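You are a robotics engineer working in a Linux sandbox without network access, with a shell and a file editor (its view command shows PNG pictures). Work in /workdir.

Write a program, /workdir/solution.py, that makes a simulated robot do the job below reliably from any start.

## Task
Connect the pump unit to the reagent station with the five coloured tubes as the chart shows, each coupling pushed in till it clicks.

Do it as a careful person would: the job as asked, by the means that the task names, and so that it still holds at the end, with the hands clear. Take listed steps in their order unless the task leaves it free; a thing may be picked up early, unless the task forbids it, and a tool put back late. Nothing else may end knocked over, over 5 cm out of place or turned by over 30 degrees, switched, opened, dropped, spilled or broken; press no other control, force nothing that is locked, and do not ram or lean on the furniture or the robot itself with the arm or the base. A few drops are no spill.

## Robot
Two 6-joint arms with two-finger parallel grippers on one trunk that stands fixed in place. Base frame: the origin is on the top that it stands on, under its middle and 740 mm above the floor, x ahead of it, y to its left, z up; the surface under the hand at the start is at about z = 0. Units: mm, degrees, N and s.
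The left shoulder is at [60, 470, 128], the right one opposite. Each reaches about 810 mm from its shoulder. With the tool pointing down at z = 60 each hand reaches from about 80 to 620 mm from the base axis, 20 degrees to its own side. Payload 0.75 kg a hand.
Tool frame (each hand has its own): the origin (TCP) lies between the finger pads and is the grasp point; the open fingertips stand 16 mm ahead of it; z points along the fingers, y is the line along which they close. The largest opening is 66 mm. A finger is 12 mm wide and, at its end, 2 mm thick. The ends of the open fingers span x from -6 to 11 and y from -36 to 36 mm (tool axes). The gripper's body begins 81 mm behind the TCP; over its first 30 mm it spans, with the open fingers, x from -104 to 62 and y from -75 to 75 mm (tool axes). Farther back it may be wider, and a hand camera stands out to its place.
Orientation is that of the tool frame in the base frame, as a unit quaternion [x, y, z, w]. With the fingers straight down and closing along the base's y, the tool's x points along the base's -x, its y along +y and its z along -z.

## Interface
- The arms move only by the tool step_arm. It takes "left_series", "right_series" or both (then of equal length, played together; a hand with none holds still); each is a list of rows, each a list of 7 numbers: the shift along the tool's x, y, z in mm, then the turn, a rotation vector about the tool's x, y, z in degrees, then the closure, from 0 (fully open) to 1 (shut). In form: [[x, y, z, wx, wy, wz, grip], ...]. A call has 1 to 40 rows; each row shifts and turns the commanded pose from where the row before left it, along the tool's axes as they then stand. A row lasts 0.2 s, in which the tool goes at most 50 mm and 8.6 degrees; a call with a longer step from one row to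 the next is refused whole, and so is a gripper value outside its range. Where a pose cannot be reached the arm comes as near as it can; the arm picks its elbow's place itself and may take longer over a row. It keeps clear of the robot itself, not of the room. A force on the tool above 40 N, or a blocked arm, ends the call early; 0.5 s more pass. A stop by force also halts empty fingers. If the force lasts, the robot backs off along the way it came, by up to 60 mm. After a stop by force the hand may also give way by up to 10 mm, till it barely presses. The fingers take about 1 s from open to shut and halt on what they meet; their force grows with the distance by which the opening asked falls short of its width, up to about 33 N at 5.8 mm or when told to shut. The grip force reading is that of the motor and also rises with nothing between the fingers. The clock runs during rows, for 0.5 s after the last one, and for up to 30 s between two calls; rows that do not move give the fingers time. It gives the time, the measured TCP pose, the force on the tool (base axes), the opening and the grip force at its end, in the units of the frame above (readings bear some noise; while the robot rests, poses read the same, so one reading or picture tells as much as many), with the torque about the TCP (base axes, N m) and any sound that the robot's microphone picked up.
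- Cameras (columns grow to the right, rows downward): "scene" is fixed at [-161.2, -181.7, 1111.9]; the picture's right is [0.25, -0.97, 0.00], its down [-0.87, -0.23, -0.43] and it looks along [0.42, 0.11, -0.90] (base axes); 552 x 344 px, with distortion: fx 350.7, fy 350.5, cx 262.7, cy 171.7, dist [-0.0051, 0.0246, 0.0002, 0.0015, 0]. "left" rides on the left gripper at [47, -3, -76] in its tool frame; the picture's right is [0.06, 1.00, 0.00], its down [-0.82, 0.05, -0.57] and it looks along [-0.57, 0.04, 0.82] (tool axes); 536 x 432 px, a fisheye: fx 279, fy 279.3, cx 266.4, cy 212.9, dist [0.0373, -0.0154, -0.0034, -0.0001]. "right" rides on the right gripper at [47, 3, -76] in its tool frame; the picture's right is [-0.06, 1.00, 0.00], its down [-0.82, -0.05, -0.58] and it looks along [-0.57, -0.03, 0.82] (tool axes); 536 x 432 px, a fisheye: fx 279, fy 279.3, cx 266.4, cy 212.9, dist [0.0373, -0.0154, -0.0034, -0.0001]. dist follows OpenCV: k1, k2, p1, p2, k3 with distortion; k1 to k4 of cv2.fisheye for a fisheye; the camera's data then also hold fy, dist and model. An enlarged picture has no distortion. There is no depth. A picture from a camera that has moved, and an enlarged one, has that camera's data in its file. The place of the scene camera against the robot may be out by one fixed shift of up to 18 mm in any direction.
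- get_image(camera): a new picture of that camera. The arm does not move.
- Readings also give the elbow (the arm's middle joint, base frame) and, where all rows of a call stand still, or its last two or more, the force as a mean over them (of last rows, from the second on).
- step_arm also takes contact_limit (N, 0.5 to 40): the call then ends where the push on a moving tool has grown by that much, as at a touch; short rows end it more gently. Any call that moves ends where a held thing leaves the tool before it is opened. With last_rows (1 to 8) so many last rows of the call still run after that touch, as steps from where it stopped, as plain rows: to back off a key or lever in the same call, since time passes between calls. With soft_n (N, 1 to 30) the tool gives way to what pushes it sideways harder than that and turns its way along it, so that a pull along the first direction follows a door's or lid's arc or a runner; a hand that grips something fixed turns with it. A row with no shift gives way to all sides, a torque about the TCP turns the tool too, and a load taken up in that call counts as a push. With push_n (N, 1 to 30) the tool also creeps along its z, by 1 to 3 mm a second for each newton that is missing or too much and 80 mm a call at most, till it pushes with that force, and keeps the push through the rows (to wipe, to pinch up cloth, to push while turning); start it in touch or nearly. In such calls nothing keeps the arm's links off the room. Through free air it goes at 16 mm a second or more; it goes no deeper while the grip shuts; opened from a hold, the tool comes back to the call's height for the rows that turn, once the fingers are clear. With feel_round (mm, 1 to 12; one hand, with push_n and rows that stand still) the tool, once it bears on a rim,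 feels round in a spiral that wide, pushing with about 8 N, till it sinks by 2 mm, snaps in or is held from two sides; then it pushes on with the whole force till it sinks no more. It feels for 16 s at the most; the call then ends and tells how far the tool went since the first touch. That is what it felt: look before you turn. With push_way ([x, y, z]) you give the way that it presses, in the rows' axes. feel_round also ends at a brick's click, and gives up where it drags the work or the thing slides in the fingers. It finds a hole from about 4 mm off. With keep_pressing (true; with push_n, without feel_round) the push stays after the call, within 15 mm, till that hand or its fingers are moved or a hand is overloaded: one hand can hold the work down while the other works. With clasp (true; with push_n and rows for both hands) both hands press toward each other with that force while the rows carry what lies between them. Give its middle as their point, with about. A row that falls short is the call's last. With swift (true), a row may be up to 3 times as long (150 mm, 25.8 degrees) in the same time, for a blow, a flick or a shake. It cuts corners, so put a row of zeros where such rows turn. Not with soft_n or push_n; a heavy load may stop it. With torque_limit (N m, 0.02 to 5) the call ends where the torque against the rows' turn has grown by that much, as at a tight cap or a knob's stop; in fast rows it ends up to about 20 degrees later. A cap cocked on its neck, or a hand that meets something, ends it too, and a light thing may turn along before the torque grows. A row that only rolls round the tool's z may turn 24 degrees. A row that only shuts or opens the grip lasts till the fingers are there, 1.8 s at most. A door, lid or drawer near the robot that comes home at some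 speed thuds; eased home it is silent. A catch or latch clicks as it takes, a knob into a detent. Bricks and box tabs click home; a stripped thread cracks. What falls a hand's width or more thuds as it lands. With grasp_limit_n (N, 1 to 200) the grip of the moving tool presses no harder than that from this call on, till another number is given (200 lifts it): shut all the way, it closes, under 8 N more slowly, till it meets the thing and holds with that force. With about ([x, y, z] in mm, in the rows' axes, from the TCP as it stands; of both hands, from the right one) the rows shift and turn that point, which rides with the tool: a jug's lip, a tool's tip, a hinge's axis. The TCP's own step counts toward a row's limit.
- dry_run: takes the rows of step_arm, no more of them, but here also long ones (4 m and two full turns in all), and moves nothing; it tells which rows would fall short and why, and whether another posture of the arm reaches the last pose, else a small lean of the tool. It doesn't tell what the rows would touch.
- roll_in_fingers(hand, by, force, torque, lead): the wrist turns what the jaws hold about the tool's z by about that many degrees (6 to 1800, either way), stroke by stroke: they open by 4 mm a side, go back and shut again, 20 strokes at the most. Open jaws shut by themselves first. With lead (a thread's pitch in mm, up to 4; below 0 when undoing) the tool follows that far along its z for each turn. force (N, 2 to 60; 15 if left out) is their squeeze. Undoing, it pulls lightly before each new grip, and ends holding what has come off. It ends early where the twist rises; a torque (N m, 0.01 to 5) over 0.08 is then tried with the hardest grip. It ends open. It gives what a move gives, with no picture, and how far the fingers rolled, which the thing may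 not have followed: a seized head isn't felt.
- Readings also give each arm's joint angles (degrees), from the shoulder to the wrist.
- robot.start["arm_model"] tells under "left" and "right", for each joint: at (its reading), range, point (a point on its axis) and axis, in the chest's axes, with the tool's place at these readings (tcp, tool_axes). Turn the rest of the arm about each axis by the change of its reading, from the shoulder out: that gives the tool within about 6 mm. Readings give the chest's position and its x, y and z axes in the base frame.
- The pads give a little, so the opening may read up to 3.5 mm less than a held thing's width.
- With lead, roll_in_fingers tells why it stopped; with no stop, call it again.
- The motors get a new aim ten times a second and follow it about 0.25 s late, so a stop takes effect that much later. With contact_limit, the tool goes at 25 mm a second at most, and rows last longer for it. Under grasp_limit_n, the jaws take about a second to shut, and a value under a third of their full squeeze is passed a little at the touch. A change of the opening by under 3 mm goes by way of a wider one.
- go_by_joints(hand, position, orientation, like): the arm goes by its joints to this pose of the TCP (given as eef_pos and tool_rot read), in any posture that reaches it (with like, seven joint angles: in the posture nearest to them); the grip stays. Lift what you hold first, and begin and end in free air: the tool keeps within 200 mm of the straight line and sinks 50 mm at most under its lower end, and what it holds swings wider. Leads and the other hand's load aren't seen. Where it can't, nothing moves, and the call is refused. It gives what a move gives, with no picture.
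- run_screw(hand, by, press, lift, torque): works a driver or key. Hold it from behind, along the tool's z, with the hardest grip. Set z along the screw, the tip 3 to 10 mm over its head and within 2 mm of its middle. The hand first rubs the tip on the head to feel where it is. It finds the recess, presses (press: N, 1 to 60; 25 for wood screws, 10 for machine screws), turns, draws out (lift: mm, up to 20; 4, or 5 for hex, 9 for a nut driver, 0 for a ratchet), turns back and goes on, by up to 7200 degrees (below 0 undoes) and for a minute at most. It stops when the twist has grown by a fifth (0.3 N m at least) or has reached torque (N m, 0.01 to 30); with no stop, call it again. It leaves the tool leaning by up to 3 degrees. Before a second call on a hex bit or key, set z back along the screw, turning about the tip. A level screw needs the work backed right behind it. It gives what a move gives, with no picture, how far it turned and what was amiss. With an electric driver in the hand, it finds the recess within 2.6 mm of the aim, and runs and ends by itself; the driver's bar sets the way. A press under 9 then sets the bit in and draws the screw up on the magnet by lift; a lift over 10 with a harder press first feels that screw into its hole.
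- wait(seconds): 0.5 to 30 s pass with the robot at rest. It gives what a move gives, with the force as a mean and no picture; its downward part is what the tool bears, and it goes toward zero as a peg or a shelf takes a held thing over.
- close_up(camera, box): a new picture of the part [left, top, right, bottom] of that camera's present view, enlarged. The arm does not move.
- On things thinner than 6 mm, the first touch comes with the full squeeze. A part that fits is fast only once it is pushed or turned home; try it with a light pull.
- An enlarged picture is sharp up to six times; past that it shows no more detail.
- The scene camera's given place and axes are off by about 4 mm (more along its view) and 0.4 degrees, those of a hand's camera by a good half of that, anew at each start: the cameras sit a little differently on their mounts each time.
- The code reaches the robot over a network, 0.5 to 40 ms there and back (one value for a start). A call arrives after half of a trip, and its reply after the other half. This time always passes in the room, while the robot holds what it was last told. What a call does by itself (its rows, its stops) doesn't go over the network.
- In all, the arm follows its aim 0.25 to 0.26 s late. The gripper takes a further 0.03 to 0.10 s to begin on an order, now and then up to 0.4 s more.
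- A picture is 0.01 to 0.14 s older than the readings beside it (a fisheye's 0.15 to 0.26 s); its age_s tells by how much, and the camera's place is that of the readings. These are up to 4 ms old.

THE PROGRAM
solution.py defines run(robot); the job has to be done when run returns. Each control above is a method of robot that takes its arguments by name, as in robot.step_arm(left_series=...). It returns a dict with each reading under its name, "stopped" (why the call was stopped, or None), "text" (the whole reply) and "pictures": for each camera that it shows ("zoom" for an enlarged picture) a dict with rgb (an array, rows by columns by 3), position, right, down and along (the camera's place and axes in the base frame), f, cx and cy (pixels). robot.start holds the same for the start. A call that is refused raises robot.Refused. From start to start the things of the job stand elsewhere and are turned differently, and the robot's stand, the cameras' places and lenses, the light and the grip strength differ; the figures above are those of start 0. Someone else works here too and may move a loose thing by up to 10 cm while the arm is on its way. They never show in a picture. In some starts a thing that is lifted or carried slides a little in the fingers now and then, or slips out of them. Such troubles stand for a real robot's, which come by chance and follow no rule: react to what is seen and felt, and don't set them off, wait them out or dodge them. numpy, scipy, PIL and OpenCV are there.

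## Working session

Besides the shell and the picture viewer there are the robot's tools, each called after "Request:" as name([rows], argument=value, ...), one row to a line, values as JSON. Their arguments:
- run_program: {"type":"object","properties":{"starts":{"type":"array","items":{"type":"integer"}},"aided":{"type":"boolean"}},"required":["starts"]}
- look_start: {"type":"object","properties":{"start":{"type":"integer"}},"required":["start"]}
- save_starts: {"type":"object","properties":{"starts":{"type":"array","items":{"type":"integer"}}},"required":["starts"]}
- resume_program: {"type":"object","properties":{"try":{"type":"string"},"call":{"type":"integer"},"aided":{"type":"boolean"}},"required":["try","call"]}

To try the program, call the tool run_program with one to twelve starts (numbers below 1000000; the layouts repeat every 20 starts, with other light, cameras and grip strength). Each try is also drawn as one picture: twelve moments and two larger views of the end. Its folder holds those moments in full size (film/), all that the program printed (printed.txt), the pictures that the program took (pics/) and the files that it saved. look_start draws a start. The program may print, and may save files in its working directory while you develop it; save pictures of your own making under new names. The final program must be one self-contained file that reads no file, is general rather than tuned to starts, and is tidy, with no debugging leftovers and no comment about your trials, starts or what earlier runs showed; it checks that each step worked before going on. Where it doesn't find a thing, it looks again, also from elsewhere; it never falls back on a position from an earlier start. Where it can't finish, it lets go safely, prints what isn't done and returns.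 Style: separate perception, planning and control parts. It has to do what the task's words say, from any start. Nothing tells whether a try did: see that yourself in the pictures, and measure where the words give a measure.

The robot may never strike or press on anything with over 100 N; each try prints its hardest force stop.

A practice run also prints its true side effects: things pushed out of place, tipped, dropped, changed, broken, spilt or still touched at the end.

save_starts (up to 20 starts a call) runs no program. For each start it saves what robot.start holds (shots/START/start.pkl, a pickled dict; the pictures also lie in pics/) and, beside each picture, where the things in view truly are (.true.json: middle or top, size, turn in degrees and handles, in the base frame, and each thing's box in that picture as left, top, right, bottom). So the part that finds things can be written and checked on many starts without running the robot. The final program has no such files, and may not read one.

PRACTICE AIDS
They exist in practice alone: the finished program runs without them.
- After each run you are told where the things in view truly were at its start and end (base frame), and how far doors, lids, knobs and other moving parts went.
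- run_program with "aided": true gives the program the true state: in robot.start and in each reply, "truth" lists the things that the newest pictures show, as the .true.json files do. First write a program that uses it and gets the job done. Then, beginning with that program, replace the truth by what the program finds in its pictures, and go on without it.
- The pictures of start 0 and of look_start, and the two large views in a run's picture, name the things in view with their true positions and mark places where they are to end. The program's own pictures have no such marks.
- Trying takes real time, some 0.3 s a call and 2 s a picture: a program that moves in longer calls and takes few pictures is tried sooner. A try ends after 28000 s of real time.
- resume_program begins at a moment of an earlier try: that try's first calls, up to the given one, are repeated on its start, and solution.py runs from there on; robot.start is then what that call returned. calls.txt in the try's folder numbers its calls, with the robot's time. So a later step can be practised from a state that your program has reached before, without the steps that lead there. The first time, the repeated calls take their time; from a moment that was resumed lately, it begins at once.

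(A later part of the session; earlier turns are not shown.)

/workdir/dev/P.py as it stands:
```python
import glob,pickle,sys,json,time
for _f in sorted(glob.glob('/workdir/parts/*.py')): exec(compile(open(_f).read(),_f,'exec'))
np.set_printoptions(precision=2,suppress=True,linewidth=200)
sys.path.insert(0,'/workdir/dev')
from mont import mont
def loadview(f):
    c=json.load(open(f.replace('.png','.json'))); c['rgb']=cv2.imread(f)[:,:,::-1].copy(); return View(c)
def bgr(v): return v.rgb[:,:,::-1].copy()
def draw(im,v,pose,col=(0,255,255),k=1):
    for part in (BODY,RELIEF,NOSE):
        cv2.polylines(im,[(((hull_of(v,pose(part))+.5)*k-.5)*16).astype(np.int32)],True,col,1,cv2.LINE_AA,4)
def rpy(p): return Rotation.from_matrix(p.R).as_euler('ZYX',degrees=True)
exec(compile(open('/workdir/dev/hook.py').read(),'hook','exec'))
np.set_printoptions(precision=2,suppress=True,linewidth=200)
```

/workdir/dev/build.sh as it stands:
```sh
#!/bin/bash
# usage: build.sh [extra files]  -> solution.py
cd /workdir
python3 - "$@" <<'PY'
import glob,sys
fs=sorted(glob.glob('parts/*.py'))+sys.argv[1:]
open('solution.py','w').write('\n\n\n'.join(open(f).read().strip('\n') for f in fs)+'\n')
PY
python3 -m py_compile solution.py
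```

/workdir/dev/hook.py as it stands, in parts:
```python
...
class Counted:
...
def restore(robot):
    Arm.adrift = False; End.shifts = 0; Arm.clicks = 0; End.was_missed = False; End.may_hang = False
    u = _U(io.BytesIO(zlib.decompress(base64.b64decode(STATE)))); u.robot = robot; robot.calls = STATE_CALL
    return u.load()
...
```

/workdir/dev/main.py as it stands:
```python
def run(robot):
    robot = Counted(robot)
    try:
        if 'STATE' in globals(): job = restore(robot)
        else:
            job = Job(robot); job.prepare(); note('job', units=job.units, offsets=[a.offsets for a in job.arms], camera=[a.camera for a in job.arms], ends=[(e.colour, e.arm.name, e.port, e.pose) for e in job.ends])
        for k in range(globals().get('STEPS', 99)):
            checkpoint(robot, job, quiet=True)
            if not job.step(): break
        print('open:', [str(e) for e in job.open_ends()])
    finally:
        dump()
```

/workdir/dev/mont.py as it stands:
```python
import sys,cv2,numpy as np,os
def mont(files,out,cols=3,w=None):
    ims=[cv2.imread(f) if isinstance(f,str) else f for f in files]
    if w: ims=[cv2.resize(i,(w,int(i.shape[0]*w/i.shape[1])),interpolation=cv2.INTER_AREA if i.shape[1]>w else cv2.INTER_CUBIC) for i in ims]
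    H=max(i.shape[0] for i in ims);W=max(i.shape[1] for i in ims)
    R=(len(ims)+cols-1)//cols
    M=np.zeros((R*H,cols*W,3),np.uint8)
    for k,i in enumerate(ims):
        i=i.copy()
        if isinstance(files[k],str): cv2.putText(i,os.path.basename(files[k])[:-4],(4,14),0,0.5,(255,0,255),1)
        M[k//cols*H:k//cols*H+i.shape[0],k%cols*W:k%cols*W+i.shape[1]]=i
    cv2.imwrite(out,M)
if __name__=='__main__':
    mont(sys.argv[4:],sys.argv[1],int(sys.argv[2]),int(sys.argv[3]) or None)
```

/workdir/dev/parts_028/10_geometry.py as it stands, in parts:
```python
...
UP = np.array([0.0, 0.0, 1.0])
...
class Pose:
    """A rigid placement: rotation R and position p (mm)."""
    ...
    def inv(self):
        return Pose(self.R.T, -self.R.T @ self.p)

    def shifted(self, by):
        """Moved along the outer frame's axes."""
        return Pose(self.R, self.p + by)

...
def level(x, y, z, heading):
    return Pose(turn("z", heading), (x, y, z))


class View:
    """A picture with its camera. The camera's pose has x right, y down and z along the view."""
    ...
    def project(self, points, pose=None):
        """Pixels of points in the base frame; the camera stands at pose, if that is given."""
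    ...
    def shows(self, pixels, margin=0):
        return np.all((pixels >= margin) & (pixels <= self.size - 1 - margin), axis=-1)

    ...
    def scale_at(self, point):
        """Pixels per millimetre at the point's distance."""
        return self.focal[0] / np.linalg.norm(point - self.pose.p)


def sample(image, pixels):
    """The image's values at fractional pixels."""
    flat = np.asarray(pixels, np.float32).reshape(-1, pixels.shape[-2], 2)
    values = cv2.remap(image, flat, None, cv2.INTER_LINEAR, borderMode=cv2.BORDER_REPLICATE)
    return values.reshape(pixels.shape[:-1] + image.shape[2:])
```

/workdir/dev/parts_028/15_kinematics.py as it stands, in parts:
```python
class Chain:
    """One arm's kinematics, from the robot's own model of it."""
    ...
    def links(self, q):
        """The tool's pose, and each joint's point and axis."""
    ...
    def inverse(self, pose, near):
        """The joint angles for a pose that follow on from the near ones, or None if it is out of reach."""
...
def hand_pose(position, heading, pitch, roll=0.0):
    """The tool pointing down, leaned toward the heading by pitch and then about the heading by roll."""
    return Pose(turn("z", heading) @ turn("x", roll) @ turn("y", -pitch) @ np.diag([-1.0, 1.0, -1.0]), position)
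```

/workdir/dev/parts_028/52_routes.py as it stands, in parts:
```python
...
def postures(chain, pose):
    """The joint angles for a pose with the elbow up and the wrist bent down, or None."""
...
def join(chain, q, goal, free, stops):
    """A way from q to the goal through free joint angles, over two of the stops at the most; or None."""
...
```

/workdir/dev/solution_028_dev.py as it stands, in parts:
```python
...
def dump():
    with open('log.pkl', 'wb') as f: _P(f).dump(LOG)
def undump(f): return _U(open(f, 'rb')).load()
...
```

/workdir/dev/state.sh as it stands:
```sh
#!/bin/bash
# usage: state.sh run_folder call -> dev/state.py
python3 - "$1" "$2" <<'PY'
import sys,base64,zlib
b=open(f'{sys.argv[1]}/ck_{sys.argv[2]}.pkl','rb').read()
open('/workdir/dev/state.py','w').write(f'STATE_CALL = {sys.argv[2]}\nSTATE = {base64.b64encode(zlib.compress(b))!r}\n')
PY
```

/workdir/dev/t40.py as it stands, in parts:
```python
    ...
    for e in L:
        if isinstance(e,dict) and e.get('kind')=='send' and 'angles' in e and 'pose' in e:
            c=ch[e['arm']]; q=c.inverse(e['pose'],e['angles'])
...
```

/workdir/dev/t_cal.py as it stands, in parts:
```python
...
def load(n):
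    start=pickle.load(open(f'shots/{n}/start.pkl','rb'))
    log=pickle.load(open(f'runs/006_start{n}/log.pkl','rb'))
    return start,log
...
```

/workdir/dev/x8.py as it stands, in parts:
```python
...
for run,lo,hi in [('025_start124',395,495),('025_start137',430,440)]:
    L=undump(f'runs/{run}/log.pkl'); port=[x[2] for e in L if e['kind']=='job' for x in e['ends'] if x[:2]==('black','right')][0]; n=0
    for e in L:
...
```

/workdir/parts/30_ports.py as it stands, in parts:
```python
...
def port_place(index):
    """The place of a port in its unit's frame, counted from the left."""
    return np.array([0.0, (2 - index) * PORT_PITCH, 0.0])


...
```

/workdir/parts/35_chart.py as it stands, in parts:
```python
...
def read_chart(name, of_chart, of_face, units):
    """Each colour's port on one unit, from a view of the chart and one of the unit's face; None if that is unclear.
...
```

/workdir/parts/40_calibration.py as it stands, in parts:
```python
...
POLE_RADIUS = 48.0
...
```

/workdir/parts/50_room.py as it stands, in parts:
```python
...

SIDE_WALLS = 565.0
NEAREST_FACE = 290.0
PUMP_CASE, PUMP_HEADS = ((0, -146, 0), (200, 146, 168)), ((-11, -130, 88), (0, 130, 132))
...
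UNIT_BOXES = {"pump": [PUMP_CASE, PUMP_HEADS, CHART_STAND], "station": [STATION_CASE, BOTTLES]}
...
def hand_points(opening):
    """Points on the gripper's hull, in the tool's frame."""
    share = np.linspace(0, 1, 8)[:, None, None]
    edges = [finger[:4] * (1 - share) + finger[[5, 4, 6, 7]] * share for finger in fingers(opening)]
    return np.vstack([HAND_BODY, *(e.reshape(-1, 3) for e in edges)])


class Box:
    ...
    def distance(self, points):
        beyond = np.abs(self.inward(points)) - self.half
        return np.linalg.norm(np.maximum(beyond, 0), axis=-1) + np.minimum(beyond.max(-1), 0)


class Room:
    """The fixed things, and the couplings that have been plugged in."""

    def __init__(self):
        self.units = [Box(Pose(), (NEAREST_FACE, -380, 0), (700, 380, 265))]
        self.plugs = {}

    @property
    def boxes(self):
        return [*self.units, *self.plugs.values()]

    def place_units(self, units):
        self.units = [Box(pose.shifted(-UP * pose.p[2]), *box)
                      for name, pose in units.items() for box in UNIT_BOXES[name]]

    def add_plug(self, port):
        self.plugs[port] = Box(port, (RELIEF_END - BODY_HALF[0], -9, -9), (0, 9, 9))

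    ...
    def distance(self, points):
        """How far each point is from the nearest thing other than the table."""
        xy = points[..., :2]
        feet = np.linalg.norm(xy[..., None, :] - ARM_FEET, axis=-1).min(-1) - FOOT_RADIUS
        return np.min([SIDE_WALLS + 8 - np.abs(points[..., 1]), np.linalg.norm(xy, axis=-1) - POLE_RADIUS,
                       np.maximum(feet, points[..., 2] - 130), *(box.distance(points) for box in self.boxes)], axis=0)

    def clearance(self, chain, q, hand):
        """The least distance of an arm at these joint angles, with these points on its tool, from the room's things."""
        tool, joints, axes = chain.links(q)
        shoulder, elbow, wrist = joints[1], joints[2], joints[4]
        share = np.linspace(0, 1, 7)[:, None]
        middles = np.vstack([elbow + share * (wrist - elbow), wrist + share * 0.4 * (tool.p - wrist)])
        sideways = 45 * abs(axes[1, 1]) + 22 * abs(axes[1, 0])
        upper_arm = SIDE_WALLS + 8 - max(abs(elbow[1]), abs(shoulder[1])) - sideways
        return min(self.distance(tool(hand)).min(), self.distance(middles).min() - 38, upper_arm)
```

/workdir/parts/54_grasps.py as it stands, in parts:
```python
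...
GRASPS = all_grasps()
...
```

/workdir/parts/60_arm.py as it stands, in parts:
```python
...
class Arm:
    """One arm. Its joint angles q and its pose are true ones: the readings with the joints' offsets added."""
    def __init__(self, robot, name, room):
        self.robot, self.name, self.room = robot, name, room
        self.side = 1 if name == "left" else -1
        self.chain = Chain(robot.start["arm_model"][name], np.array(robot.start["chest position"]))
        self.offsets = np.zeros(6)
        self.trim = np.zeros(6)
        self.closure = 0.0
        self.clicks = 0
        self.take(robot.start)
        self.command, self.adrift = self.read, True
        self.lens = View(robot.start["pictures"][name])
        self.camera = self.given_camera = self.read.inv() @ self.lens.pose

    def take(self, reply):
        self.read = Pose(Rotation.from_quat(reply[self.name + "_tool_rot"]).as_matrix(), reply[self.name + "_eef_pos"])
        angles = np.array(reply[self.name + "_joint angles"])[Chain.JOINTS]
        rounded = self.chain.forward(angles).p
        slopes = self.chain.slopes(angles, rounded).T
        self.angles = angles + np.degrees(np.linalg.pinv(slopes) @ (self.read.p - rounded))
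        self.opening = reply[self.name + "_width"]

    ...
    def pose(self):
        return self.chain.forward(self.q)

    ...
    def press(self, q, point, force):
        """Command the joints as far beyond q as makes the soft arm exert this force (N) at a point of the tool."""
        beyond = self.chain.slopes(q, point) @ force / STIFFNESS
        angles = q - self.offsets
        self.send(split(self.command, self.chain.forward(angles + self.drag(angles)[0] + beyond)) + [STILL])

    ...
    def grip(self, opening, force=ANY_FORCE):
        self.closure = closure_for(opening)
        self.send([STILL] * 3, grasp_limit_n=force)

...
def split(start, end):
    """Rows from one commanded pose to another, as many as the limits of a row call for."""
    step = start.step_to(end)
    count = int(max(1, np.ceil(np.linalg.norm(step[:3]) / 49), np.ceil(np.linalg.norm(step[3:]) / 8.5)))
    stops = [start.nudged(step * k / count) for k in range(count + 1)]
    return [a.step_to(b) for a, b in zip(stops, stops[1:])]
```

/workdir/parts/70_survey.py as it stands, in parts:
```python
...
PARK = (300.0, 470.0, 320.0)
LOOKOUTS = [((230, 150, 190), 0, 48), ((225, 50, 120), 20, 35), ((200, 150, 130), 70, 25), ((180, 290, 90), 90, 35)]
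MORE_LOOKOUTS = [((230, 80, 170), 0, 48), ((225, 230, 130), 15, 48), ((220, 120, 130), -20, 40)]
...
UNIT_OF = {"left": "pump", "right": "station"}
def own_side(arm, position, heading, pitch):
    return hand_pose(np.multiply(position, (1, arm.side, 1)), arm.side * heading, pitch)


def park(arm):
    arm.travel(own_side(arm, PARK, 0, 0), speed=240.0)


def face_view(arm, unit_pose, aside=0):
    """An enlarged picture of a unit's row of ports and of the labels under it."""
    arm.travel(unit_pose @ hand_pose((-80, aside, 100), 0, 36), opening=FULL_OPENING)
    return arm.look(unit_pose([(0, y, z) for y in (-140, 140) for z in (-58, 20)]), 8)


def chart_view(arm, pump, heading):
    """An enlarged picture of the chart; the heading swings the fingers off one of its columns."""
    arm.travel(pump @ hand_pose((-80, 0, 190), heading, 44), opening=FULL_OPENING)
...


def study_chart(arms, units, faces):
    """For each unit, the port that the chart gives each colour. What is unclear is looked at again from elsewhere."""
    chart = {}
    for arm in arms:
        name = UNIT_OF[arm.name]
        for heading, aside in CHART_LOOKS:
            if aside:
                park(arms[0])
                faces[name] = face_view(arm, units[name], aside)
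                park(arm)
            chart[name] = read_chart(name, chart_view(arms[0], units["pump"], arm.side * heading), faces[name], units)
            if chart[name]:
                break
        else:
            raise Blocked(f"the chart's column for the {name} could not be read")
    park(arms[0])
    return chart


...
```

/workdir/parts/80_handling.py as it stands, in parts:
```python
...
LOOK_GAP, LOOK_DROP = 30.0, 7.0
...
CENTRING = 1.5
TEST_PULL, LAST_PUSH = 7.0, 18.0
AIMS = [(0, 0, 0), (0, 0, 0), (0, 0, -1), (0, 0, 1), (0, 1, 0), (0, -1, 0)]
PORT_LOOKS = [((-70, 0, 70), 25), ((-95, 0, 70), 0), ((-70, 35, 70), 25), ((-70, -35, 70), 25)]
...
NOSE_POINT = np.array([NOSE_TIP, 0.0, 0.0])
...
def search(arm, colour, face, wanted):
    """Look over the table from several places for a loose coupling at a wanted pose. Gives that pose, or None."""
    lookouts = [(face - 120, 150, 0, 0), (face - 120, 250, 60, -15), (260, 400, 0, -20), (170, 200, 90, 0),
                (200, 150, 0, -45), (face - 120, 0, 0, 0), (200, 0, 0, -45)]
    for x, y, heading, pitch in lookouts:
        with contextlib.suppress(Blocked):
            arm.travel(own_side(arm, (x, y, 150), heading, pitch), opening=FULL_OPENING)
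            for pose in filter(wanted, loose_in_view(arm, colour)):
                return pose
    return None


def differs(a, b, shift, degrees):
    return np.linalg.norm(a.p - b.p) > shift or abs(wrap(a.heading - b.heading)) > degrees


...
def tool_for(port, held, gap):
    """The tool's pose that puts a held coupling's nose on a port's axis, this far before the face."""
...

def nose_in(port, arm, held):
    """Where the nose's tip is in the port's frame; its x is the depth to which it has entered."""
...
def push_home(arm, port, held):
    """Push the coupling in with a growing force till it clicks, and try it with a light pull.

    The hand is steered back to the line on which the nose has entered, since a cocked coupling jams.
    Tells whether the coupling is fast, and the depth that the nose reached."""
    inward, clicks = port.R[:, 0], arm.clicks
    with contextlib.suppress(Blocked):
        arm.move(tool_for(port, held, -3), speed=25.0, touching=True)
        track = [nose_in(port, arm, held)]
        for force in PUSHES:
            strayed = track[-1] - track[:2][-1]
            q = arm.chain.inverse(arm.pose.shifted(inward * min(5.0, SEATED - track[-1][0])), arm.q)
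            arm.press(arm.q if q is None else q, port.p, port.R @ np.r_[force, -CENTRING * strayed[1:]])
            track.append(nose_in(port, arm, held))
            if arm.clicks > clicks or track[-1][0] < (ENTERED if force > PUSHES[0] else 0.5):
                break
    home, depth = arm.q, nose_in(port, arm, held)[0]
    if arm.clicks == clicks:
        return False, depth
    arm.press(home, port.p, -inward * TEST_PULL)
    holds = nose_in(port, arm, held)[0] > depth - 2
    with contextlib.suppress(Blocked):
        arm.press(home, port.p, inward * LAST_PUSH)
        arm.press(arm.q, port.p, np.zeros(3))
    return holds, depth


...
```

```bash
cd /workdir; sed -i "s/and 'pose' in e:/and isinstance(e.get('pose'),Pose) and len(e['angles'])==6:/" dev/t40.py; timeout 550 python3 dev/t40.py
```

```text
133
10.4 029_start140 397 r True [ 68.3 -22.5 118.4] [ 69.1 -21.7] [  38. -525.  428.] 37
10.5 029_start140 395 r True [ 68.3 -22.4 125. ] [ 69.1 -21.6] [  38. -525.  428.] 37
57.5 029_start140 398 r True [ -1.1 -20.1  92.5] [ -0.3 -19.2] [  13. -469.  430.] 45

-4.8 029_start140 327 l False [ 62.3 -25.7 132.5] [ 62.5 -24.8] [ 25. 537. 424.] 40
2.7 029_start140 326 l False [ 62.2 -24.  135.5] [ 62.4 -23.2] [ 28. 530. 426.] 40
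2.8 029_start140 324 l False [ 62.2 -24.  135.6] [ 62.4 -23.2] [ 28. 530. 426.] 40
3.5 029_start140 356 l False [ 55.9 -24.  146.8] [ 56.1 -23.2] [ 22. 526. 426.] 43
4.0 025_start120 221 l False [ 63.2 -23.8 153.1] [ 63.6 -23. ] [ 30. 529. 427.] 40
5.2 025_start120 323 l False [ 55.5 -23.7 147.8] [ 55.9 -23. ] [ 23. 524. 427.] 44
5.4 018_start0 393 l False [ 61.4 -23.4 151.7] [ 61.5 -22.7] [ 29. 527. 427.] 41
5.5 025_start120 309 l False [ 66.7 -23.5 153.6] [ 67.  -22.8] [ 34. 529. 427.] 38
5.9 016_start0 37 l False [ 81.5 -24.4 120.1] [ 81.4 -23.6] [ 50. 539. 426.] 28
6.9 029_start140 340 l False [ 67.8 -23.2 153.2] [ 68.  -22.4] [ 36. 529. 427.] 37
-18.5 016_start7 150 r False [ 73.5 -28.6 145.4] [ 73.4 -28.3] [  34. -558.  420.] 34
-17.0 016_start12 235 r False [ 75.8 -28.4 145.9] [ 76.2 -27.7] [  38. -558.  420.] 32
-14.4 016_start12 451 r False [ 74.3 -27.8 145. ] [ 74.7 -27.1] [  36. -554.  421.] 33
-11.4 016_start9 121 r False [ 70.5 -27.  134.4] [ 69.3 -26.3] [  32. -549.  422.] 36
-10.3 016_start12 349 r False [ 75.5 -27.  144.8] [ 75.9 -26.4] [  39. -551.  422.] 33
-5.3 025_start128 413 r False [ 38.5 -29.4 135.8] [ 37.2 -29.1] [ -15. -529.  419.] 49
-2.3 016_start12 228 r False [ 60.9 -25.1 150. ] [ 61.3 -24.4] [  24. -534.  425.] 41
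-1.0 025_start122 384 r False [ 44.7 -26.4 130.2] [ 45.3 -25.7] [   3. -527.  423.] 47
-0.5 025_start128 412 r False [ 38.5 -27.8 138.9] [ 37.2 -27.5] [  -8. -525.  421.] 49
-0.4 025_start128 410 r False [ 38.5 -27.8 138.9] [ 37.2 -27.5] [  -8. -525.  421.] 49
```

```bash
cd /workdir; grep -l "leant\|blocked" runs/*/calls.txt runs/*/printed.txt 2>/dev/null | head -30; cat > dev/t41.py <<'E'
exec(open('/workdir/dev/P.py').read())
np.set_printoptions(precision=1,suppress=True,linewidth=250)
import pickle
S=pickle.load(open('shots/0/start.pkl','rb'))
ch={n:Chain(S['arm_model'][n],np.array(S['chest position'])) for n in ('left','right')}
rows=[]
for run in sorted(glob.glob('runs/*_start*')):
    if not os.path.exists(run+'/log.pkl'): continue
    try: L=undump(run+'/log.pkl')
    except Exception as e: continue
    for e in L:
        if isinstance(e,dict) and e.get('kind')=='send' and 'angles' in e and isinstance(e.get('pose'),Pose) and len(e['angles'])==6:
            t=e.get('text'); st=e.get('stopped') or ''
            flag=('leant' in (t or '')) or 'blocked' in st
            c=ch[e['arm']]
            j=c.links(e['angles'])[1]
            if abs(j[2][1])<508 and not flag: continue
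            q=c.inverse(e['pose'],e['angles'])
            if q is None: continue
            tool,j,a=c.links(q)
            side=45*abs(a[1,1])+22*abs(a[1,0])
            cl=SIDE_WALLS+8-max(abs(j[2][1]),abs(j[1][1]))-side
            rows.append((cl,run[5:],e['call'],e['arm'][0],flag,t is not None,q[:3].round(1),e['angles'][:2].round(1),j[2].round(),(e['command'].p-e['read'].p).round(),(t or st)[:60]))
pickle.dump(rows,open('dev/lean.pkl','wb'))
for r in rows:
    if r[4]: print(round(r[0],1),*r[1:4],*r[6:])
print()
rows.sort(key=lambda r:r[0])
for r in [r for r in rows if not r[4] and r[3]=='r' and r[5]][:22]: print(round(r[0],1),*r[1:4],*r[6:])
E
timeout 550 python3 dev/t41.py | cut -c1-190
```

```text
runs/006_start19/printed.txt
runs/006_start8/printed.txt
runs/023_start113/printed.txt
59.4 023_start113 109 r [55.8 32.8 74.3] [54.6 32.6] [ 180. -294.  348.] [0. 0. 0.] stops so far: 1 | stopped in row 2 (right hand): the arm was
67.2 025_start131 382 r [70.6 24.5 93.5] [71.1 25.5] [ 119. -302.  376.] [0. 0. 0.] stops so far: 1 | stopped in row 2 (right hand): the arm was
67.6 025_start131 395 r [71.3 24.6 94.5] [71.7 25.5] [ 118. -301.  376.] [0. 0. 0.] stops so far: 2 | stopped in row 2 (right hand): the arm was
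67.9 025_start131 409 r [71.7 24.2 96. ] [72.2 25.1] [ 116. -302.  377.] [0. 0. 0.] stops so far: 3 | stopped in row 2 (right hand): the arm was
10.5 029_start140 395 r [ 68.3 -22.4 125. ] [ 69.1 -21.6] [  38. -525.  428.] [0. 0. 0.] the right upper arm leant on something, up to 45 N | hardest
10.4 029_start140 397 r [ 68.3 -22.5 118.4] [ 69.1 -21.7] [  38. -525.  428.] [ 1. -0. 15.] the right upper arm leant on something, up to 38 N | hardest
57.5 029_start140 398 r [ -1.1 -20.1  92.5] [ -0.3 -19.2] [  13. -469.  430.] [1. 3. 5.] the right upper arm leant on something, up to 40 N | hardest

-18.5 016_start7 150 r [ 73.5 -28.6 145.4] [ 73.4 -28.3] [  34. -558.  420.] [2. 6. 7.] 
-17.0 016_start12 235 r [ 75.8 -28.4 145.9] [ 76.2 -27.7] [  38. -558.  420.] [1. 6. 8.] 
-14.4 016_start12 451 r [ 74.3 -27.8 145. ] [ 74.7 -27.1] [  36. -554.  421.] [1. 4. 8.] 
-11.4 016_start9 121 r [ 70.5 -27.  134.4] [ 69.3 -26.3] [  32. -549.  422.] [2. 4. 7.] 
-10.3 016_start12 349 r [ 75.5 -27.  144.8] [ 75.9 -26.4] [  39. -551.  422.] [1. 4. 8.] 
-5.3 025_start128 413 r [ 38.5 -29.4 135.8] [ 37.2 -29.1] [ -15. -529.  419.] [ 5.  3. 10.] 
-2.3 016_start12 228 r [ 60.9 -25.1 150. ] [ 61.3 -24.4] [  24. -534.  425.] [2. 5. 8.] 
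-1.0 025_start122 384 r [ 44.7 -26.4 130.2] [ 45.3 -25.7] [   3. -527.  423.] [4. 3. 9.] 
-0.5 025_start128 412 r [ 38.5 -27.8 138.9] [ 37.2 -27.5] [  -8. -525.  421.] [ 3. -0.  6.] 
-0.4 025_start128 410 r [ 38.5 -27.8 138.9] [ 37.2 -27.5] [  -8. -525.  421.] [ 3. -0.  6.] 
-0.2 016_start12 188 r [ 61.1 -24.6 150.1] [ 61.6 -23.9] [  26. -532.  426.] [2. 5. 8.] 
-0.1 016_start12 208 r [ 61.2 -24.6 149.9] [ 61.7 -23.9] [  26. -532.  426.] [2. 6. 8.] 
0.6 017_start2 236 r [ 70.3 -24.6 154.2] [ 70.9 -23.9] [  36. -537.  426.] [2. 0. 1.] 
0.7 018_start9 321 r [ 57.1 -24.6 150.7] [ 55.8 -23.6] [  22. -529.  426.] [4. 5. 8.] stops so far: 1, the hardest at 46 N
0.8 016_start12 314 r [ 60.7 -24.4 150.3] [ 61.1 -23.7] [  26. -531.  426.] [1. 5. 9.] 
1.4 025_start124 523 r [ 45.6 -25.6 133.3] [ 44.9 -24.8] [   7. -524.  424.] [ 2.  4. 10.] 
2.3 025_start124 431 r [ 46.9 -25.2 132.7] [ 46.2 -24.4] [  10. -524.  425.] [ 4.  2. 10.] 
2.3 016_start12 342 r [ 58.6 -24.1 148.8] [ 59.1 -23.5] [  24. -528.  426.] [2. 6. 8.] 
2.5 023_start112 171 r [ 51.8 -24.5 145. ] [ 52.1 -23.6] [  16. -525.  426.] [ 3.  5. 10.] 
2.5 016_start12 704 r [ 59.1 -24.1 148.1] [ 59.6 -23.4] [  25. -528.  426.] [3. 5. 8.] 
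2.6 016_start12 389 r [ 58.8 -24.1 148.5] [ 59.2 -23.4] [  25. -528.  426.] [3. 5. 9.] 
3.1 025_start122 383 r [ 44.9 -25.3 133.3] [ 45.5 -24.6] [   7. -522.  425.] [ 1. -0.  4.] 
```

```bash
cd /workdir; grep -h "leant\|blocked" runs/006_start19/printed.txt runs/006_start8/printed.txt | cut -c1-300 | head -6; cat > dev/t42.py <<'E'
exec(open('/workdir/dev/P.py').read())
ims=[]
for k in (0,7,9,12,8,19):
    S=pickle.load(open(f'shots/{k}/start.pkl','rb')); v=View(S['pictures']['scene']); im=bgr(v)
    for y in (-565,565):
        pts=v.project(np.array([(x,y,0) for x in np.linspace(-150,700,20)]))
        for p in pts: cv2.circle(im,tuple(int(c) for c in p),1,(0,0,255),-1)
    cv2.putText(im,str(k),(5,20),0,0.7,(0,255,255),2); ims.append(im)
cv2.imwrite('v/a.png',np.vstack([np.hstack(ims[i:i+2]) for i in (0,2,4)]))
E
python3 dev/t42.py
```

```text
go left [230. 300. 250.] -> [232.4 419.4 276.6] [-0.2 11.9  2.6] w 66.0 F [0.0, -0.3, -2.5] J [20.0, -37.9, 0.0, 113.8, -3.2, 96.7, 22.0] stopped in row 5 (left hand): the arm was blocked (upper arm on something outside); the commanded pose is now the measured one 5.6 1.4
go left [230. 300. 250.] -> [233.1 404.9 274.5] [-0.8 11.1  2.3] w 66.2 F [-0.1, 1.2, -2.9] J [24.5, -37.6, 0.0, 114.2, -3.6, 95.2, 26.2] stopped in row 5 (left hand): the arm was blocked; the commanded pose is now the measured one 6.8 1.5
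```

View /workdir/v/a.png

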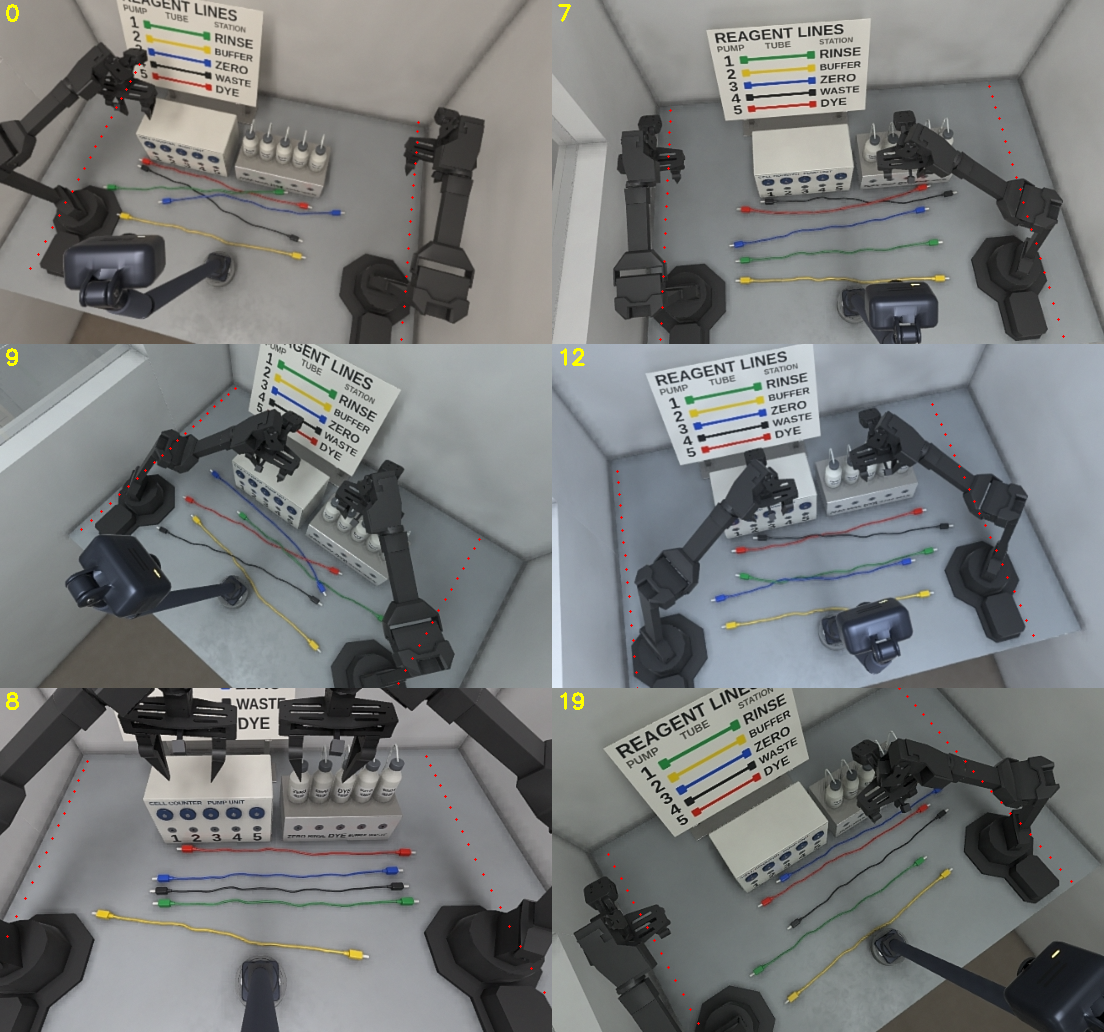

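```bash
cd /workdir; cat > dev/t43.py <<'E'
exec(open('/workdir/dev/P.py').read())
rows=pickle.load(open('dev/lean.pkl','rb'))
strips=[]
for k in range(20):
    S=pickle.load(open(f'shots/{k}/start.pkl','rb')); v=View(S['pictures']['scene']); g=v.rgb.astype(np.float32).mean(2)
    out=[]; ims=[]
    for side in (1,-1):
        ys=np.arange(500,900,2.); xs=np.arange(150,700,10.)
        P=np.stack([*np.meshgrid(xs,side*ys,indexing='ij'),np.zeros((len(xs),len(ys)))],-1)
        px=v.project(P); ok=v.shows(px,1); val=np.log(sample(g,px)+5); val[~ok]=np.nan; val[val<np.log(60)]=np.nan
        r=np.nanmedian(np.minimum(val[:,:-16],val[:,16:])-val[:,8:-8],axis=0); r=np.nan_to_num(r,nan=-1)
        j=np.argmax(r); 
        m=[x for x in rows if int(x[1].split('start')[1])%20==k and x[3]==('l' if side>0 else 'r') and not x[4] and x[5]]
        out.append(f'{ys[8+j]:.0f} ({r[j]:.2f}) mincl {min([x[0] for x in m],default=99):5.1f}')
    print(k,' | '.join(out))
S=pickle.load(open('shots/0/start.pkl','rb'))
c=Chain(S['arm_model']['left'],np.array(S['chest position']))
for q in ([20,-37.9,113.8,-3.2,96.7,22],[24.5,-37.6,114.2,-3.6,95.2,26.2]):
    t,j,a=c.links(np.array(q,float)); side=45*abs(a[1,1])+22*abs(a[1,0]); print(j[2],side,573-j[2][1]-side)
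E
python3 -W ignore dev/t43.py
```

```text
0 696 (0.31) mincl  -4.8 | 594 (0.25) mincl  99.0
1 644 (0.36) mincl  99.0 | 660 (0.27) mincl  99.0
2 608 (0.30) mincl  99.0 | 704 (0.42) mincl  -1.0
3 654 (0.30) mincl  99.0 | 640 (0.43) mincl  99.0
4 600 (0.27) mincl  99.0 | 702 (0.36) mincl   1.4
5 606 (0.31) mincl  99.0 | 690 (0.40) mincl  20.3
6 634 (0.28) mincl  99.0 | 724 (0.02) mincl  99.0
7 770 (0.00) mincl  99.0 | 676 (0.30) mincl -18.5
8 596 (0.35) mincl  99.0 | 690 (0.30) mincl  -5.3
9 596 (0.27) mincl  99.0 | 712 (0.34) mincl -11.4
10 590 (0.00) mincl  99.0 | 656 (0.25) mincl  99.0
11 658 (0.30) mincl  99.0 | 654 (0.24) mincl  14.3
12 590 (0.27) mincl  99.0 | 716 (0.29) mincl -17.0
13 654 (0.29) mincl  99.0 | 632 (0.39) mincl  99.0
14 576 (0.26) mincl  99.0 | 724 (0.29) mincl   5.2
15 596 (0.27) mincl  99.0 | 704 (0.40) mincl  99.0
16 598 (0.09) mincl  99.0 | 696 (0.20) mincl   9.0
17 604 (0.36) mincl  99.0 | 702 (0.32) mincl   8.9
18 848 (0.14) mincl  99.0 | 702 (0.33) mincl  99.0
19 610 (0.30) mincl  99.0 | 678 (0.33) mincl  12.5
[-69.03 516.86 401.29] 49.8103787411593 6.332600501090496
[-63.64 526.24 402.  ] 50.071448761288764 -3.3128084713329713
```

```bash
cd /workdir; cat > dev/t44.py <<'E'
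exec(open('/workdir/dev/P.py').read())
ims=[]
for run,lo in (('029_start140',356),('028_start140',315)):
    L=undump(f'runs/{run}/log.pkl')
    print(run,[(e['call'],e['text'][:40]) for e in L if e['kind']=='send' and 'heard' in e['text'] and e['call']>290])
    P=np.array([298,318,60.]); row=[]
    for e in L:
        if e['kind']=='view' and e['arm'] is None and e['call']>lo:
            v=e['view']; p=v.project(P[None])[0]
            if v.shows(p,40):
                s=v.scale_at(P); r=int(45*s); x,y=p.astype(int)
                im=cv2.getRectSubPix(bgr(v),(2*r,2*r),(float(p[0]),float(p[1]))); im=cv2.resize(im,(260,260),interpolation=cv2.INTER_CUBIC)
                cv2.putText(im,f'{run[:3]} {e["call"]}',(4,16),0,0.5,(0,255,255),1); row.append(im)
    row=[row[i] for i in np.linspace(0,len(row)-1,4).astype(int)]; ims.append(np.hstack(row))
    k=[i for i,e in enumerate(L) if e['kind']=='push']
    for i in k:
        e=L[i]
        if abs(e['port'].p[1]-318)<12:
            S=[s for s in L[i:i+14] if s['kind']=='send']
            print(e['port'].p,[(s['call'],round(float((e['port'].inv()@s['pose']@e['held'])(NOSE_POINT)[0]),1),'snap' in s['text']) for s in S[:10]])
cv2.imwrite('v/a.png',np.vstack(ims))
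E
python3 dev/t44.py
```

```text
029_start140 [(351, 'heard: snap'), (418, 'heard: snap | hardest press of base, tru'), (451, 'heard: snap | hardest press of base, tru')]
[312.55 315.63  60.86] [(347, 2.7, False), (348, 7.2, False), (349, 9.8, False), (350, 11.8, False), (351, 12.7, True), (352, 12.1, False), (353, 11.9, False), (354, 12.0, False), (355, 11.7, False), (356, 6.8, False)]
028_start140 [(309, 'heard: snap'), (342, 'heard: snap'), (378, 'heard: snap'), (412, 'heard: snap'), (446, 'heard: snap')]
[312.57 315.69  61.11] [(306, 2.6, False), (307, 6.5, False), (308, 9.5, False), (309, 13.6, True), (310, 13.8, False), (311, 14.2, False), (312, 14.4, False), (313, 16.7, False), (314, 13.9, False), (315, 10.2, False)]
```

View /workdir/v/a.png

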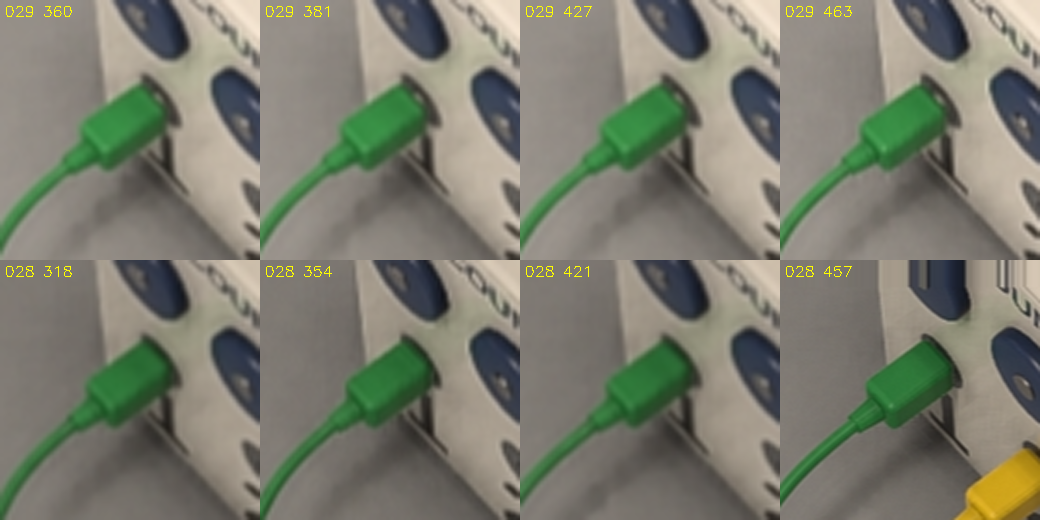

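```bash
cd /workdir; dev/state.sh runs/029_start140 320; cat > dev/mkexp.py <<'E'
exec(open('/workdir/dev/P.py').read())
L=undump('runs/029_start140/log.pkl'); call=int(sys.argv[1])
e=[e for e in L if e['kind']=='send' and e['call']==call][0]
p=[x for x in L if x['kind']=='push'][0]
f=lambda P: f'Pose({P.R.tolist()}, {P.p.tolist()})'
open('dev/expdata.py','w').write(f"CMD={f(e['command'])}\nPORT={f(p['port'])}\nHELD={f(p['held'])}\nTRIM=np.array({e['sag'].tolist()})\n")
E
python3 dev/mkexp.py 354; cat > dev/exp.py <<'E'
def run(robot):
    robot = Counted(robot)
    job = restore(robot); arm = job.arms[0]
    arm.take(robot.start); arm.command, arm.adrift, arm.closure, arm.trim = CMD, False, 1.0, TRIM
    inward = PORT.R[:, 0]; home = arm.q
    def show(t): r = robot.last; print(t, nose_in(PORT, arm, HELD), r['left_wrist_force'], [l for l in r['text'].splitlines() if 'heard' in l])
    for f in (-7, -12, 0, 18, 22, 26, 30, 0):
        arm.press(home, PORT.p, inward * f); show(f)
    arm.grip(32); show('open')
E
dev/build.sh dev/hook.py dev/state.py dev/expdata.py dev/exp.py
```

```text
(no output)
```

Request:
resume_program(try="029_start140", call=354)

```text
start 140: the program ran to its end; ended at 614 s after 9 calls; force stops 0; side effects: none; picture: runs/030_start140/film.png
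truly, at the start (base frame, mm): blue tube middle [233.0, -37.0, 4.0]; blue coupling middle [172.0, 240.0, 8.0], turned -78.0 degrees; blue coupling middle [272.0, -320.0, 8.0], turned -178.0 degrees; green tube middle [236.0, 158.0, 5.0]; green coupling middle [173.0, 439.0, 8.0], turned -76.0 degrees; green coupling middle [298.0, -123.0, 8.0], turned -77.0 degrees; red tube middle [280.0, 75.0, 3.0]; red coupling middle [295.0, 363.0, 8.0], turned 17.0 degrees; red coupling middle [270.0, -212.0, 8.0], turned 11.0 degrees; yellow tube middle [95.0, 64.0, 3.0]; yellow coupling middle [89.0, 352.0, 8.0], turned -63.0 degrees; yellow coupling middle [102.0, -224.0, 8.0], turned -106.0 degrees; black tube middle [208.0, 77.0, 3.0]; black coupling middle [269.0, 358.0, 8.0], turned 51.0 degrees; black coupling middle [154.0, -205.0, 8.0], turned -77.0 degrees
truly, at the end (base frame, mm): blue tube middle [140.0, 26.0, 19.0]; blue coupling middle [104.0, 256.0, 8.0], turned 25.0 degrees; blue coupling middle [298.0, -2.0, 60.0], turned 38.0 degrees; green tube middle [180.0, 129.0, 35.0]; green coupling middle [297.0, 318.0, 60.0], turned 136.0 degrees; green coupling middle [298.0, -56.0, 60.0], turned -123.0 degrees; red tube middle [157.0, -4.0, 27.0]; red coupling middle [298.0, 102.0, 60.0], turned 79.0 degrees; red coupling middle [298.0, -110.0, 60.0], turned -101.0 degrees; yellow tube middle [83.0, 64.0, 3.0]; yellow coupling middle [89.0, 352.0, 8.0], turned -19.0 degrees; yellow coupling middle [102.0, -221.0, 8.0], turned -130.0 degrees; black tube middle [136.0, -5.0, 14.0]; black coupling middle [298.0, 156.0, 60.0], turned 82.0 degrees; black coupling middle [155.0, -264.0, 8.0], turned -169.0 degrees
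-7 [11.3  0.3  0.5] [11.2, -1.8, -3.1] []
-12 [9.4 0.  0.9] [8.3, 0.7, 1.8] []
0 [ 8.9 -0.1  1. ] [-5.4, 0.2, 3.3] []
18 [ 9.6 -0.4  1.2] [-14.9, -2.4, -7.1] []
22 [10.3 -0.3  1.1] [-17.8, -1.9, -7.1] []
26 [12.2 -0.4  2.1] [-20.5, -0.7, -7.4] []
30 [13.3 -0.4  2.3] [-19.9, -1.4, -10.3] []
0 [13.5  0.   2.2] [11.3, -3.5, -9.7] []
open [12.4  0.8  2.8] [2.9, -0.9, -1.5] []
```

```bash
cd /workdir; python3 - <<'E'
def sub(f, *pairs):
    p='parts/'+f+'.py'; s=open(p).read()
    for a,b in pairs:
        assert s.count(a)==1,(f,a,s.count(a))
        s=s.replace(a,b)
    open(p,'w').write(s)
sub('50_room',
("SIDE_WALLS = 565.0\n","BAY_HALF_WIDTH = 625.0\nNEAR_WALL, FAR_WALL = 575.0, 605.0\nELBOW_RADIUS = 67.0\n"),
('''    """The fixed things, and the couplings that have been plugged in."""
''','''    """The fixed things, and the couplings that have been plugged in. The units stand midway between two side walls."""
'''),
("""        self.plugs = {}
""","""        self.walls = np.array([-NEAR_WALL, NEAR_WALL])
        self.plugs = {}
"""),
("""                      for name, pose in units.items() for box in UNIT_BOXES[name]]
""","""                      for name, pose in units.items() for box in UNIT_BOXES[name]]
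        middle = np.mean([pose.p[1] for pose in units.values()])
        self.walls = np.clip([middle - BAY_HALF_WIDTH, middle + BAY_HALF_WIDTH], -FAR_WALL, FAR_WALL)
"""),
("""        return np.min([SIDE_WALLS + 8 - np.abs(points[..., 1]), np.linalg.norm(xy, axis=-1) - POLE_RADIUS,
""","""        return np.min([xy[..., 1] - self.walls[0], self.walls[1] - xy[..., 1], np.linalg.norm(xy, axis=-1) - POLE_RADIUS,
"""),
("""        tool, joints, axes = chain.links(q)
        shoulder, elbow, wrist = joints[1], joints[2], joints[4]
""","""        tool, joints, _ = chain.links(q)
        elbow, wrist = joints[2], joints[4]
"""),
("""        sideways = 45 * abs(axes[1, 1]) + 22 * abs(axes[1, 0])
        upper_arm = SIDE_WALLS + 8 - max(abs(elbow[1]), abs(shoulder[1])) - sideways
        return min(self.distance(tool(hand)).min(), self.distance(middles).min() - 38, upper_arm)
""","""        radii = np.r_[ELBOW_RADIUS, np.full(len(middles) - 1, FOREARM_RADIUS)]
        return min(self.distance(tool(hand)).min(), (self.distance(middles) - radii).min())
"""),
("ELBOW_RADIUS = 67.0\n","ELBOW_RADIUS, FOREARM_RADIUS = 67.0, 38.0\n"))
sub('80_handling',
("TEST_PULL, LAST_PUSH = 7.0, 18.0\n","TEST_PULL, LAST_PUSHES = 7.0, (18.0, 28.0)\n"),
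("inward * LAST_PUSH)","inward * np.clip(force + 8, *LAST_PUSHES))"),
('''    """Push the coupling in with a growing force till it clicks, and try it with a light pull.
''','''    """Push the coupling in with a growing force till it clicks, try it with a light pull, and push it fully home.
'''))
E
grep -n '.\{121,\}' parts/*.py | cut -c7-; grep -n SIDE_WALLS parts/*.py
cat > dev/t45.py <<'E'
exec(open('/workdir/dev/P.py').read())
np.set_printoptions(precision=0,suppress=True,linewidth=250)
S=pickle.load(open('shots/0/start.pkl','rb'))
class R: start=S; Refused=KeyError
room=Room(); arms=[Arm(R,n,room) for n in UNIT_OF]
def cl(arm,pose,op=66):
    q=postures(arm.chain,pose)
    return np.nan if q is None else room.clearance(arm.chain,q,hand_points(op))
def el(arm,pose):
    q=postures(arm.chain,pose); return np.nan if q is None else abs(arm.chain.links(q)[1][2][1])
for a in arms: print(a.name,np.array([cl(a,own_side(a,*l)) for l in LOOKOUTS+MORE_LOOKOUTS+[(PARK,0,0)]]),np.array([el(a,own_side(a,*l)) for l in LOOKOUTS+MORE_LOOKOUTS]))
held=GRASPS[0].held()
for face in (310,360,410,460):
  for py in (110,160,210):
    U={'pump':level(face,py,60,0),'station':level(face,py-320,60,0)}; room.place_units(U); out=[]
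    for a in arms:
        u=U[UNIT_OF[a.name]]; k=0 if a.side>0 else 4; port=u@Pose(None,port_place(k))
        ps=[tool_for(port,held,LOOK_GAP).shifted(UP*20),tool_for(port,held,LOOK_GAP).shifted(-UP*7),tool_for(port,held,-14),u@hand_pose((-80,0,100),0,36)]
        out.append(f"{np.array([cl(a,p,15) for p in ps])} {np.array([el(a,p) for p in ps])}")
    print(face,py,*out,np.array([cl(arms[0],U['pump']@hand_pose((-80,0,190),h,44)) for h in (14,-14,19,-19)]))
E
python3 dev/t45.py
```

```text
50_room.py:74:        return np.min([xy[..., 1] - self.walls[0], self.walls[1] - xy[..., 1], np.linalg.norm(xy, axis=-1) - POLE_RADIUS,
left [48. 32. 25. 35. 28. 44. 48. 30.] [429. 294. 345. 403. 359. 439. 423.]
right [48. 32. 25. 35. 28. 44. 48. 30.] [429. 294. 345. 403. 359. 439. 423.]
310 110 [44. 52.  8. 61.] [450. 429. 425. 389.] [-8. 17. 11. 55.] [546. 521. 501. 483.] [36. 69. 32. 58.]
310 160 [42. 52.  8. 61.] [496. 473. 464. 435.] [42. 55. 11. 85.] [496. 473. 464. 435.] [72. 49. 66. 39.]
310 210 [-8. 17.  8. 55.] [546. 521. 501. 483.] [55. 55. 11. 71.] [450. 429. 425. 389.] [ 66.  -0.  78. -11.]
360 110 [44. 52.  8. 61.] [437. 419. 412. 383.] [26. 46. 11. 69.] [512. 492. 472. 469.] [78. 77. 76. 67.]
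360 160 [44. 52.  8. 61.] [476. 456. 444. 425.] [55. 55. 11. 85.] [476. 456. 444. 425.] [93. 60. 91. 51.]
360 210 [26. 46.  8. 61.] [512. 492. 472. 469.] [55. 55. 11. 85.] [437. 419. 412. 383.] [76. 16. 88.  7.]
410 110 [44. 52.  8. 61.] [422. 406. 399. 372.] [55. 55. 11. 85.] [481. 465. 450. 450.] [93. 89. 91. 80.]
410 160 [44. 52.  8. 61.] [454. 437. 427. 412.] [55. 55. 11. 85.] [454. 438. 427. 412.] [93. 77. 91. 70.]
410 210 [44. 52.  8. 61.] [481. 465. 450. 450.] [55. 55. 11. 85.] [422. 406. 399. 372.] [91. 39. 91. 33.]
460 110 [44. 52.  8. 61.] [406. 394. 387. 361.] [55. 55. 11. 85.] [457. 445. 435. 431.] [93. 93. 91. 91.]
460 160 [44. 52.  8. 61.] [434. 421. 413. 397.] [55. 55. 11. 85.] [435. 421. 413. 397.] [93. 93. 91. 91.]
460 210 [44. 52.  8. 61.] [457. 445. 434. 431.] [55. 55. 11. 85.] [407. 394. 387. 361.] [93. 64. 91. 60.]
```

```bash
cd /workdir; python3 - <<'E'
def sub(f, *pairs):
    p='parts/'+f+'.py'; s=open(p).read()
    for a,b in pairs:
        assert s.count(a)==1,(f,a,s.count(a))
        s=s.replace(a,b)
    open(p,'w').write(s)
sub('50_room',
("BAY_HALF_WIDTH = 625.0\nNEAR_WALL, FAR_WALL = 575.0, 605.0\n","BAY = np.array([-625.0, 625.0])\nNEAREST_WALL = 575.0\n"),
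("np.array([-NEAR_WALL, NEAR_WALL])","np.clip(BAY, -NEAREST_WALL, NEAREST_WALL)"),
("""        middle = np.mean([pose.p[1] for pose in units.values()])
        self.walls = np.clip([middle - BAY_HALF_WIDTH, middle + BAY_HALF_WIDTH], -FAR_WALL, FAR_WALL)
""","""        self.walls = np.clip(BAY + np.mean([pose.p[1] for pose in units.values()]), *BAY)
"""),
("""        return np.min([xy[..., 1] - self.walls[0], self.walls[1] - xy[..., 1], np.linalg.norm(xy, axis=-1) - POLE_RADIUS,
                       np.maximum(feet, points[..., 2] - 130), *(box.distance(points) for box in self.boxes)], axis=0)
""","""        walls = np.minimum(xy[..., 1] - self.walls[0], self.walls[1] - xy[..., 1])
        return np.min([walls, np.linalg.norm(xy, axis=-1) - POLE_RADIUS, np.maximum(feet, points[..., 2] - 130),
                       *(box.distance(points) for box in self.boxes)], axis=0)
"""))
sub('70_survey',
("""            if aside:
                park(arms[0])
                faces[name] = face_view(arm, units[name], aside)
                park(arm)
            chart[name] = read_chart(name, chart_view(arms[0], units["pump"], arm.side * heading), faces[name], units)
            if chart[name]:
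                break
""","""            with contextlib.suppress(Blocked):
                if aside:
                    park(arms[0])
                    faces[name] = face_view(arm, units[name], aside)
                    park(arm)
                of_chart = chart_view(arms[0], units["pump"], arm.side * heading)
                chart[name] = read_chart(name, of_chart, faces[name], units)
            if chart.get(name):
                break
"""))
E
grep -n '.\{121,\}' parts/*.py | cut -c7-; python3 dev/t45.py | head -8; rm -rf dev/parts_031; cp -r parts dev/parts_031; dev/build.sh dev/hook.py dev/main.py
```

```text
left [48. 32. 25. 35. 28. 44. 48. 30.] [429. 294. 345. 403. 359. 439. 423.]
right [48. 32. 25. 35. 28. 44. 48. 30.] [429. 294. 345. 403. 359. 439. 423.]
310 110 [44. 52.  8. 61.] [450. 429. 425. 389.] [12. 29. 11. 75.] [546. 521. 501. 483.] [36. 69. 32. 58.]
310 160 [44. 52.  8. 61.] [496. 473. 464. 435.] [55. 55. 11. 85.] [496. 473. 464. 435.] [72. 69. 66. 59.]
310 210 [12. 29.  8. 61.] [546. 521. 501. 483.] [55. 55. 11. 71.] [450. 429. 425. 389.] [86. 20. 91.  9.]
360 110 [44. 52.  8. 61.] [437. 419. 412. 383.] [46. 55. 11. 85.] [512. 492. 472. 469.] [78. 77. 76. 67.]
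360 160 [44. 52.  8. 61.] [476. 456. 444. 425.] [55. 55. 11. 85.] [476. 456. 444. 425.] [93. 80. 91. 71.]
360 210 [44. 52.  8. 61.] [512. 492. 472. 469.] [55. 55. 11. 85.] [437. 419. 412. 383.] [93. 36. 91. 27.]
```

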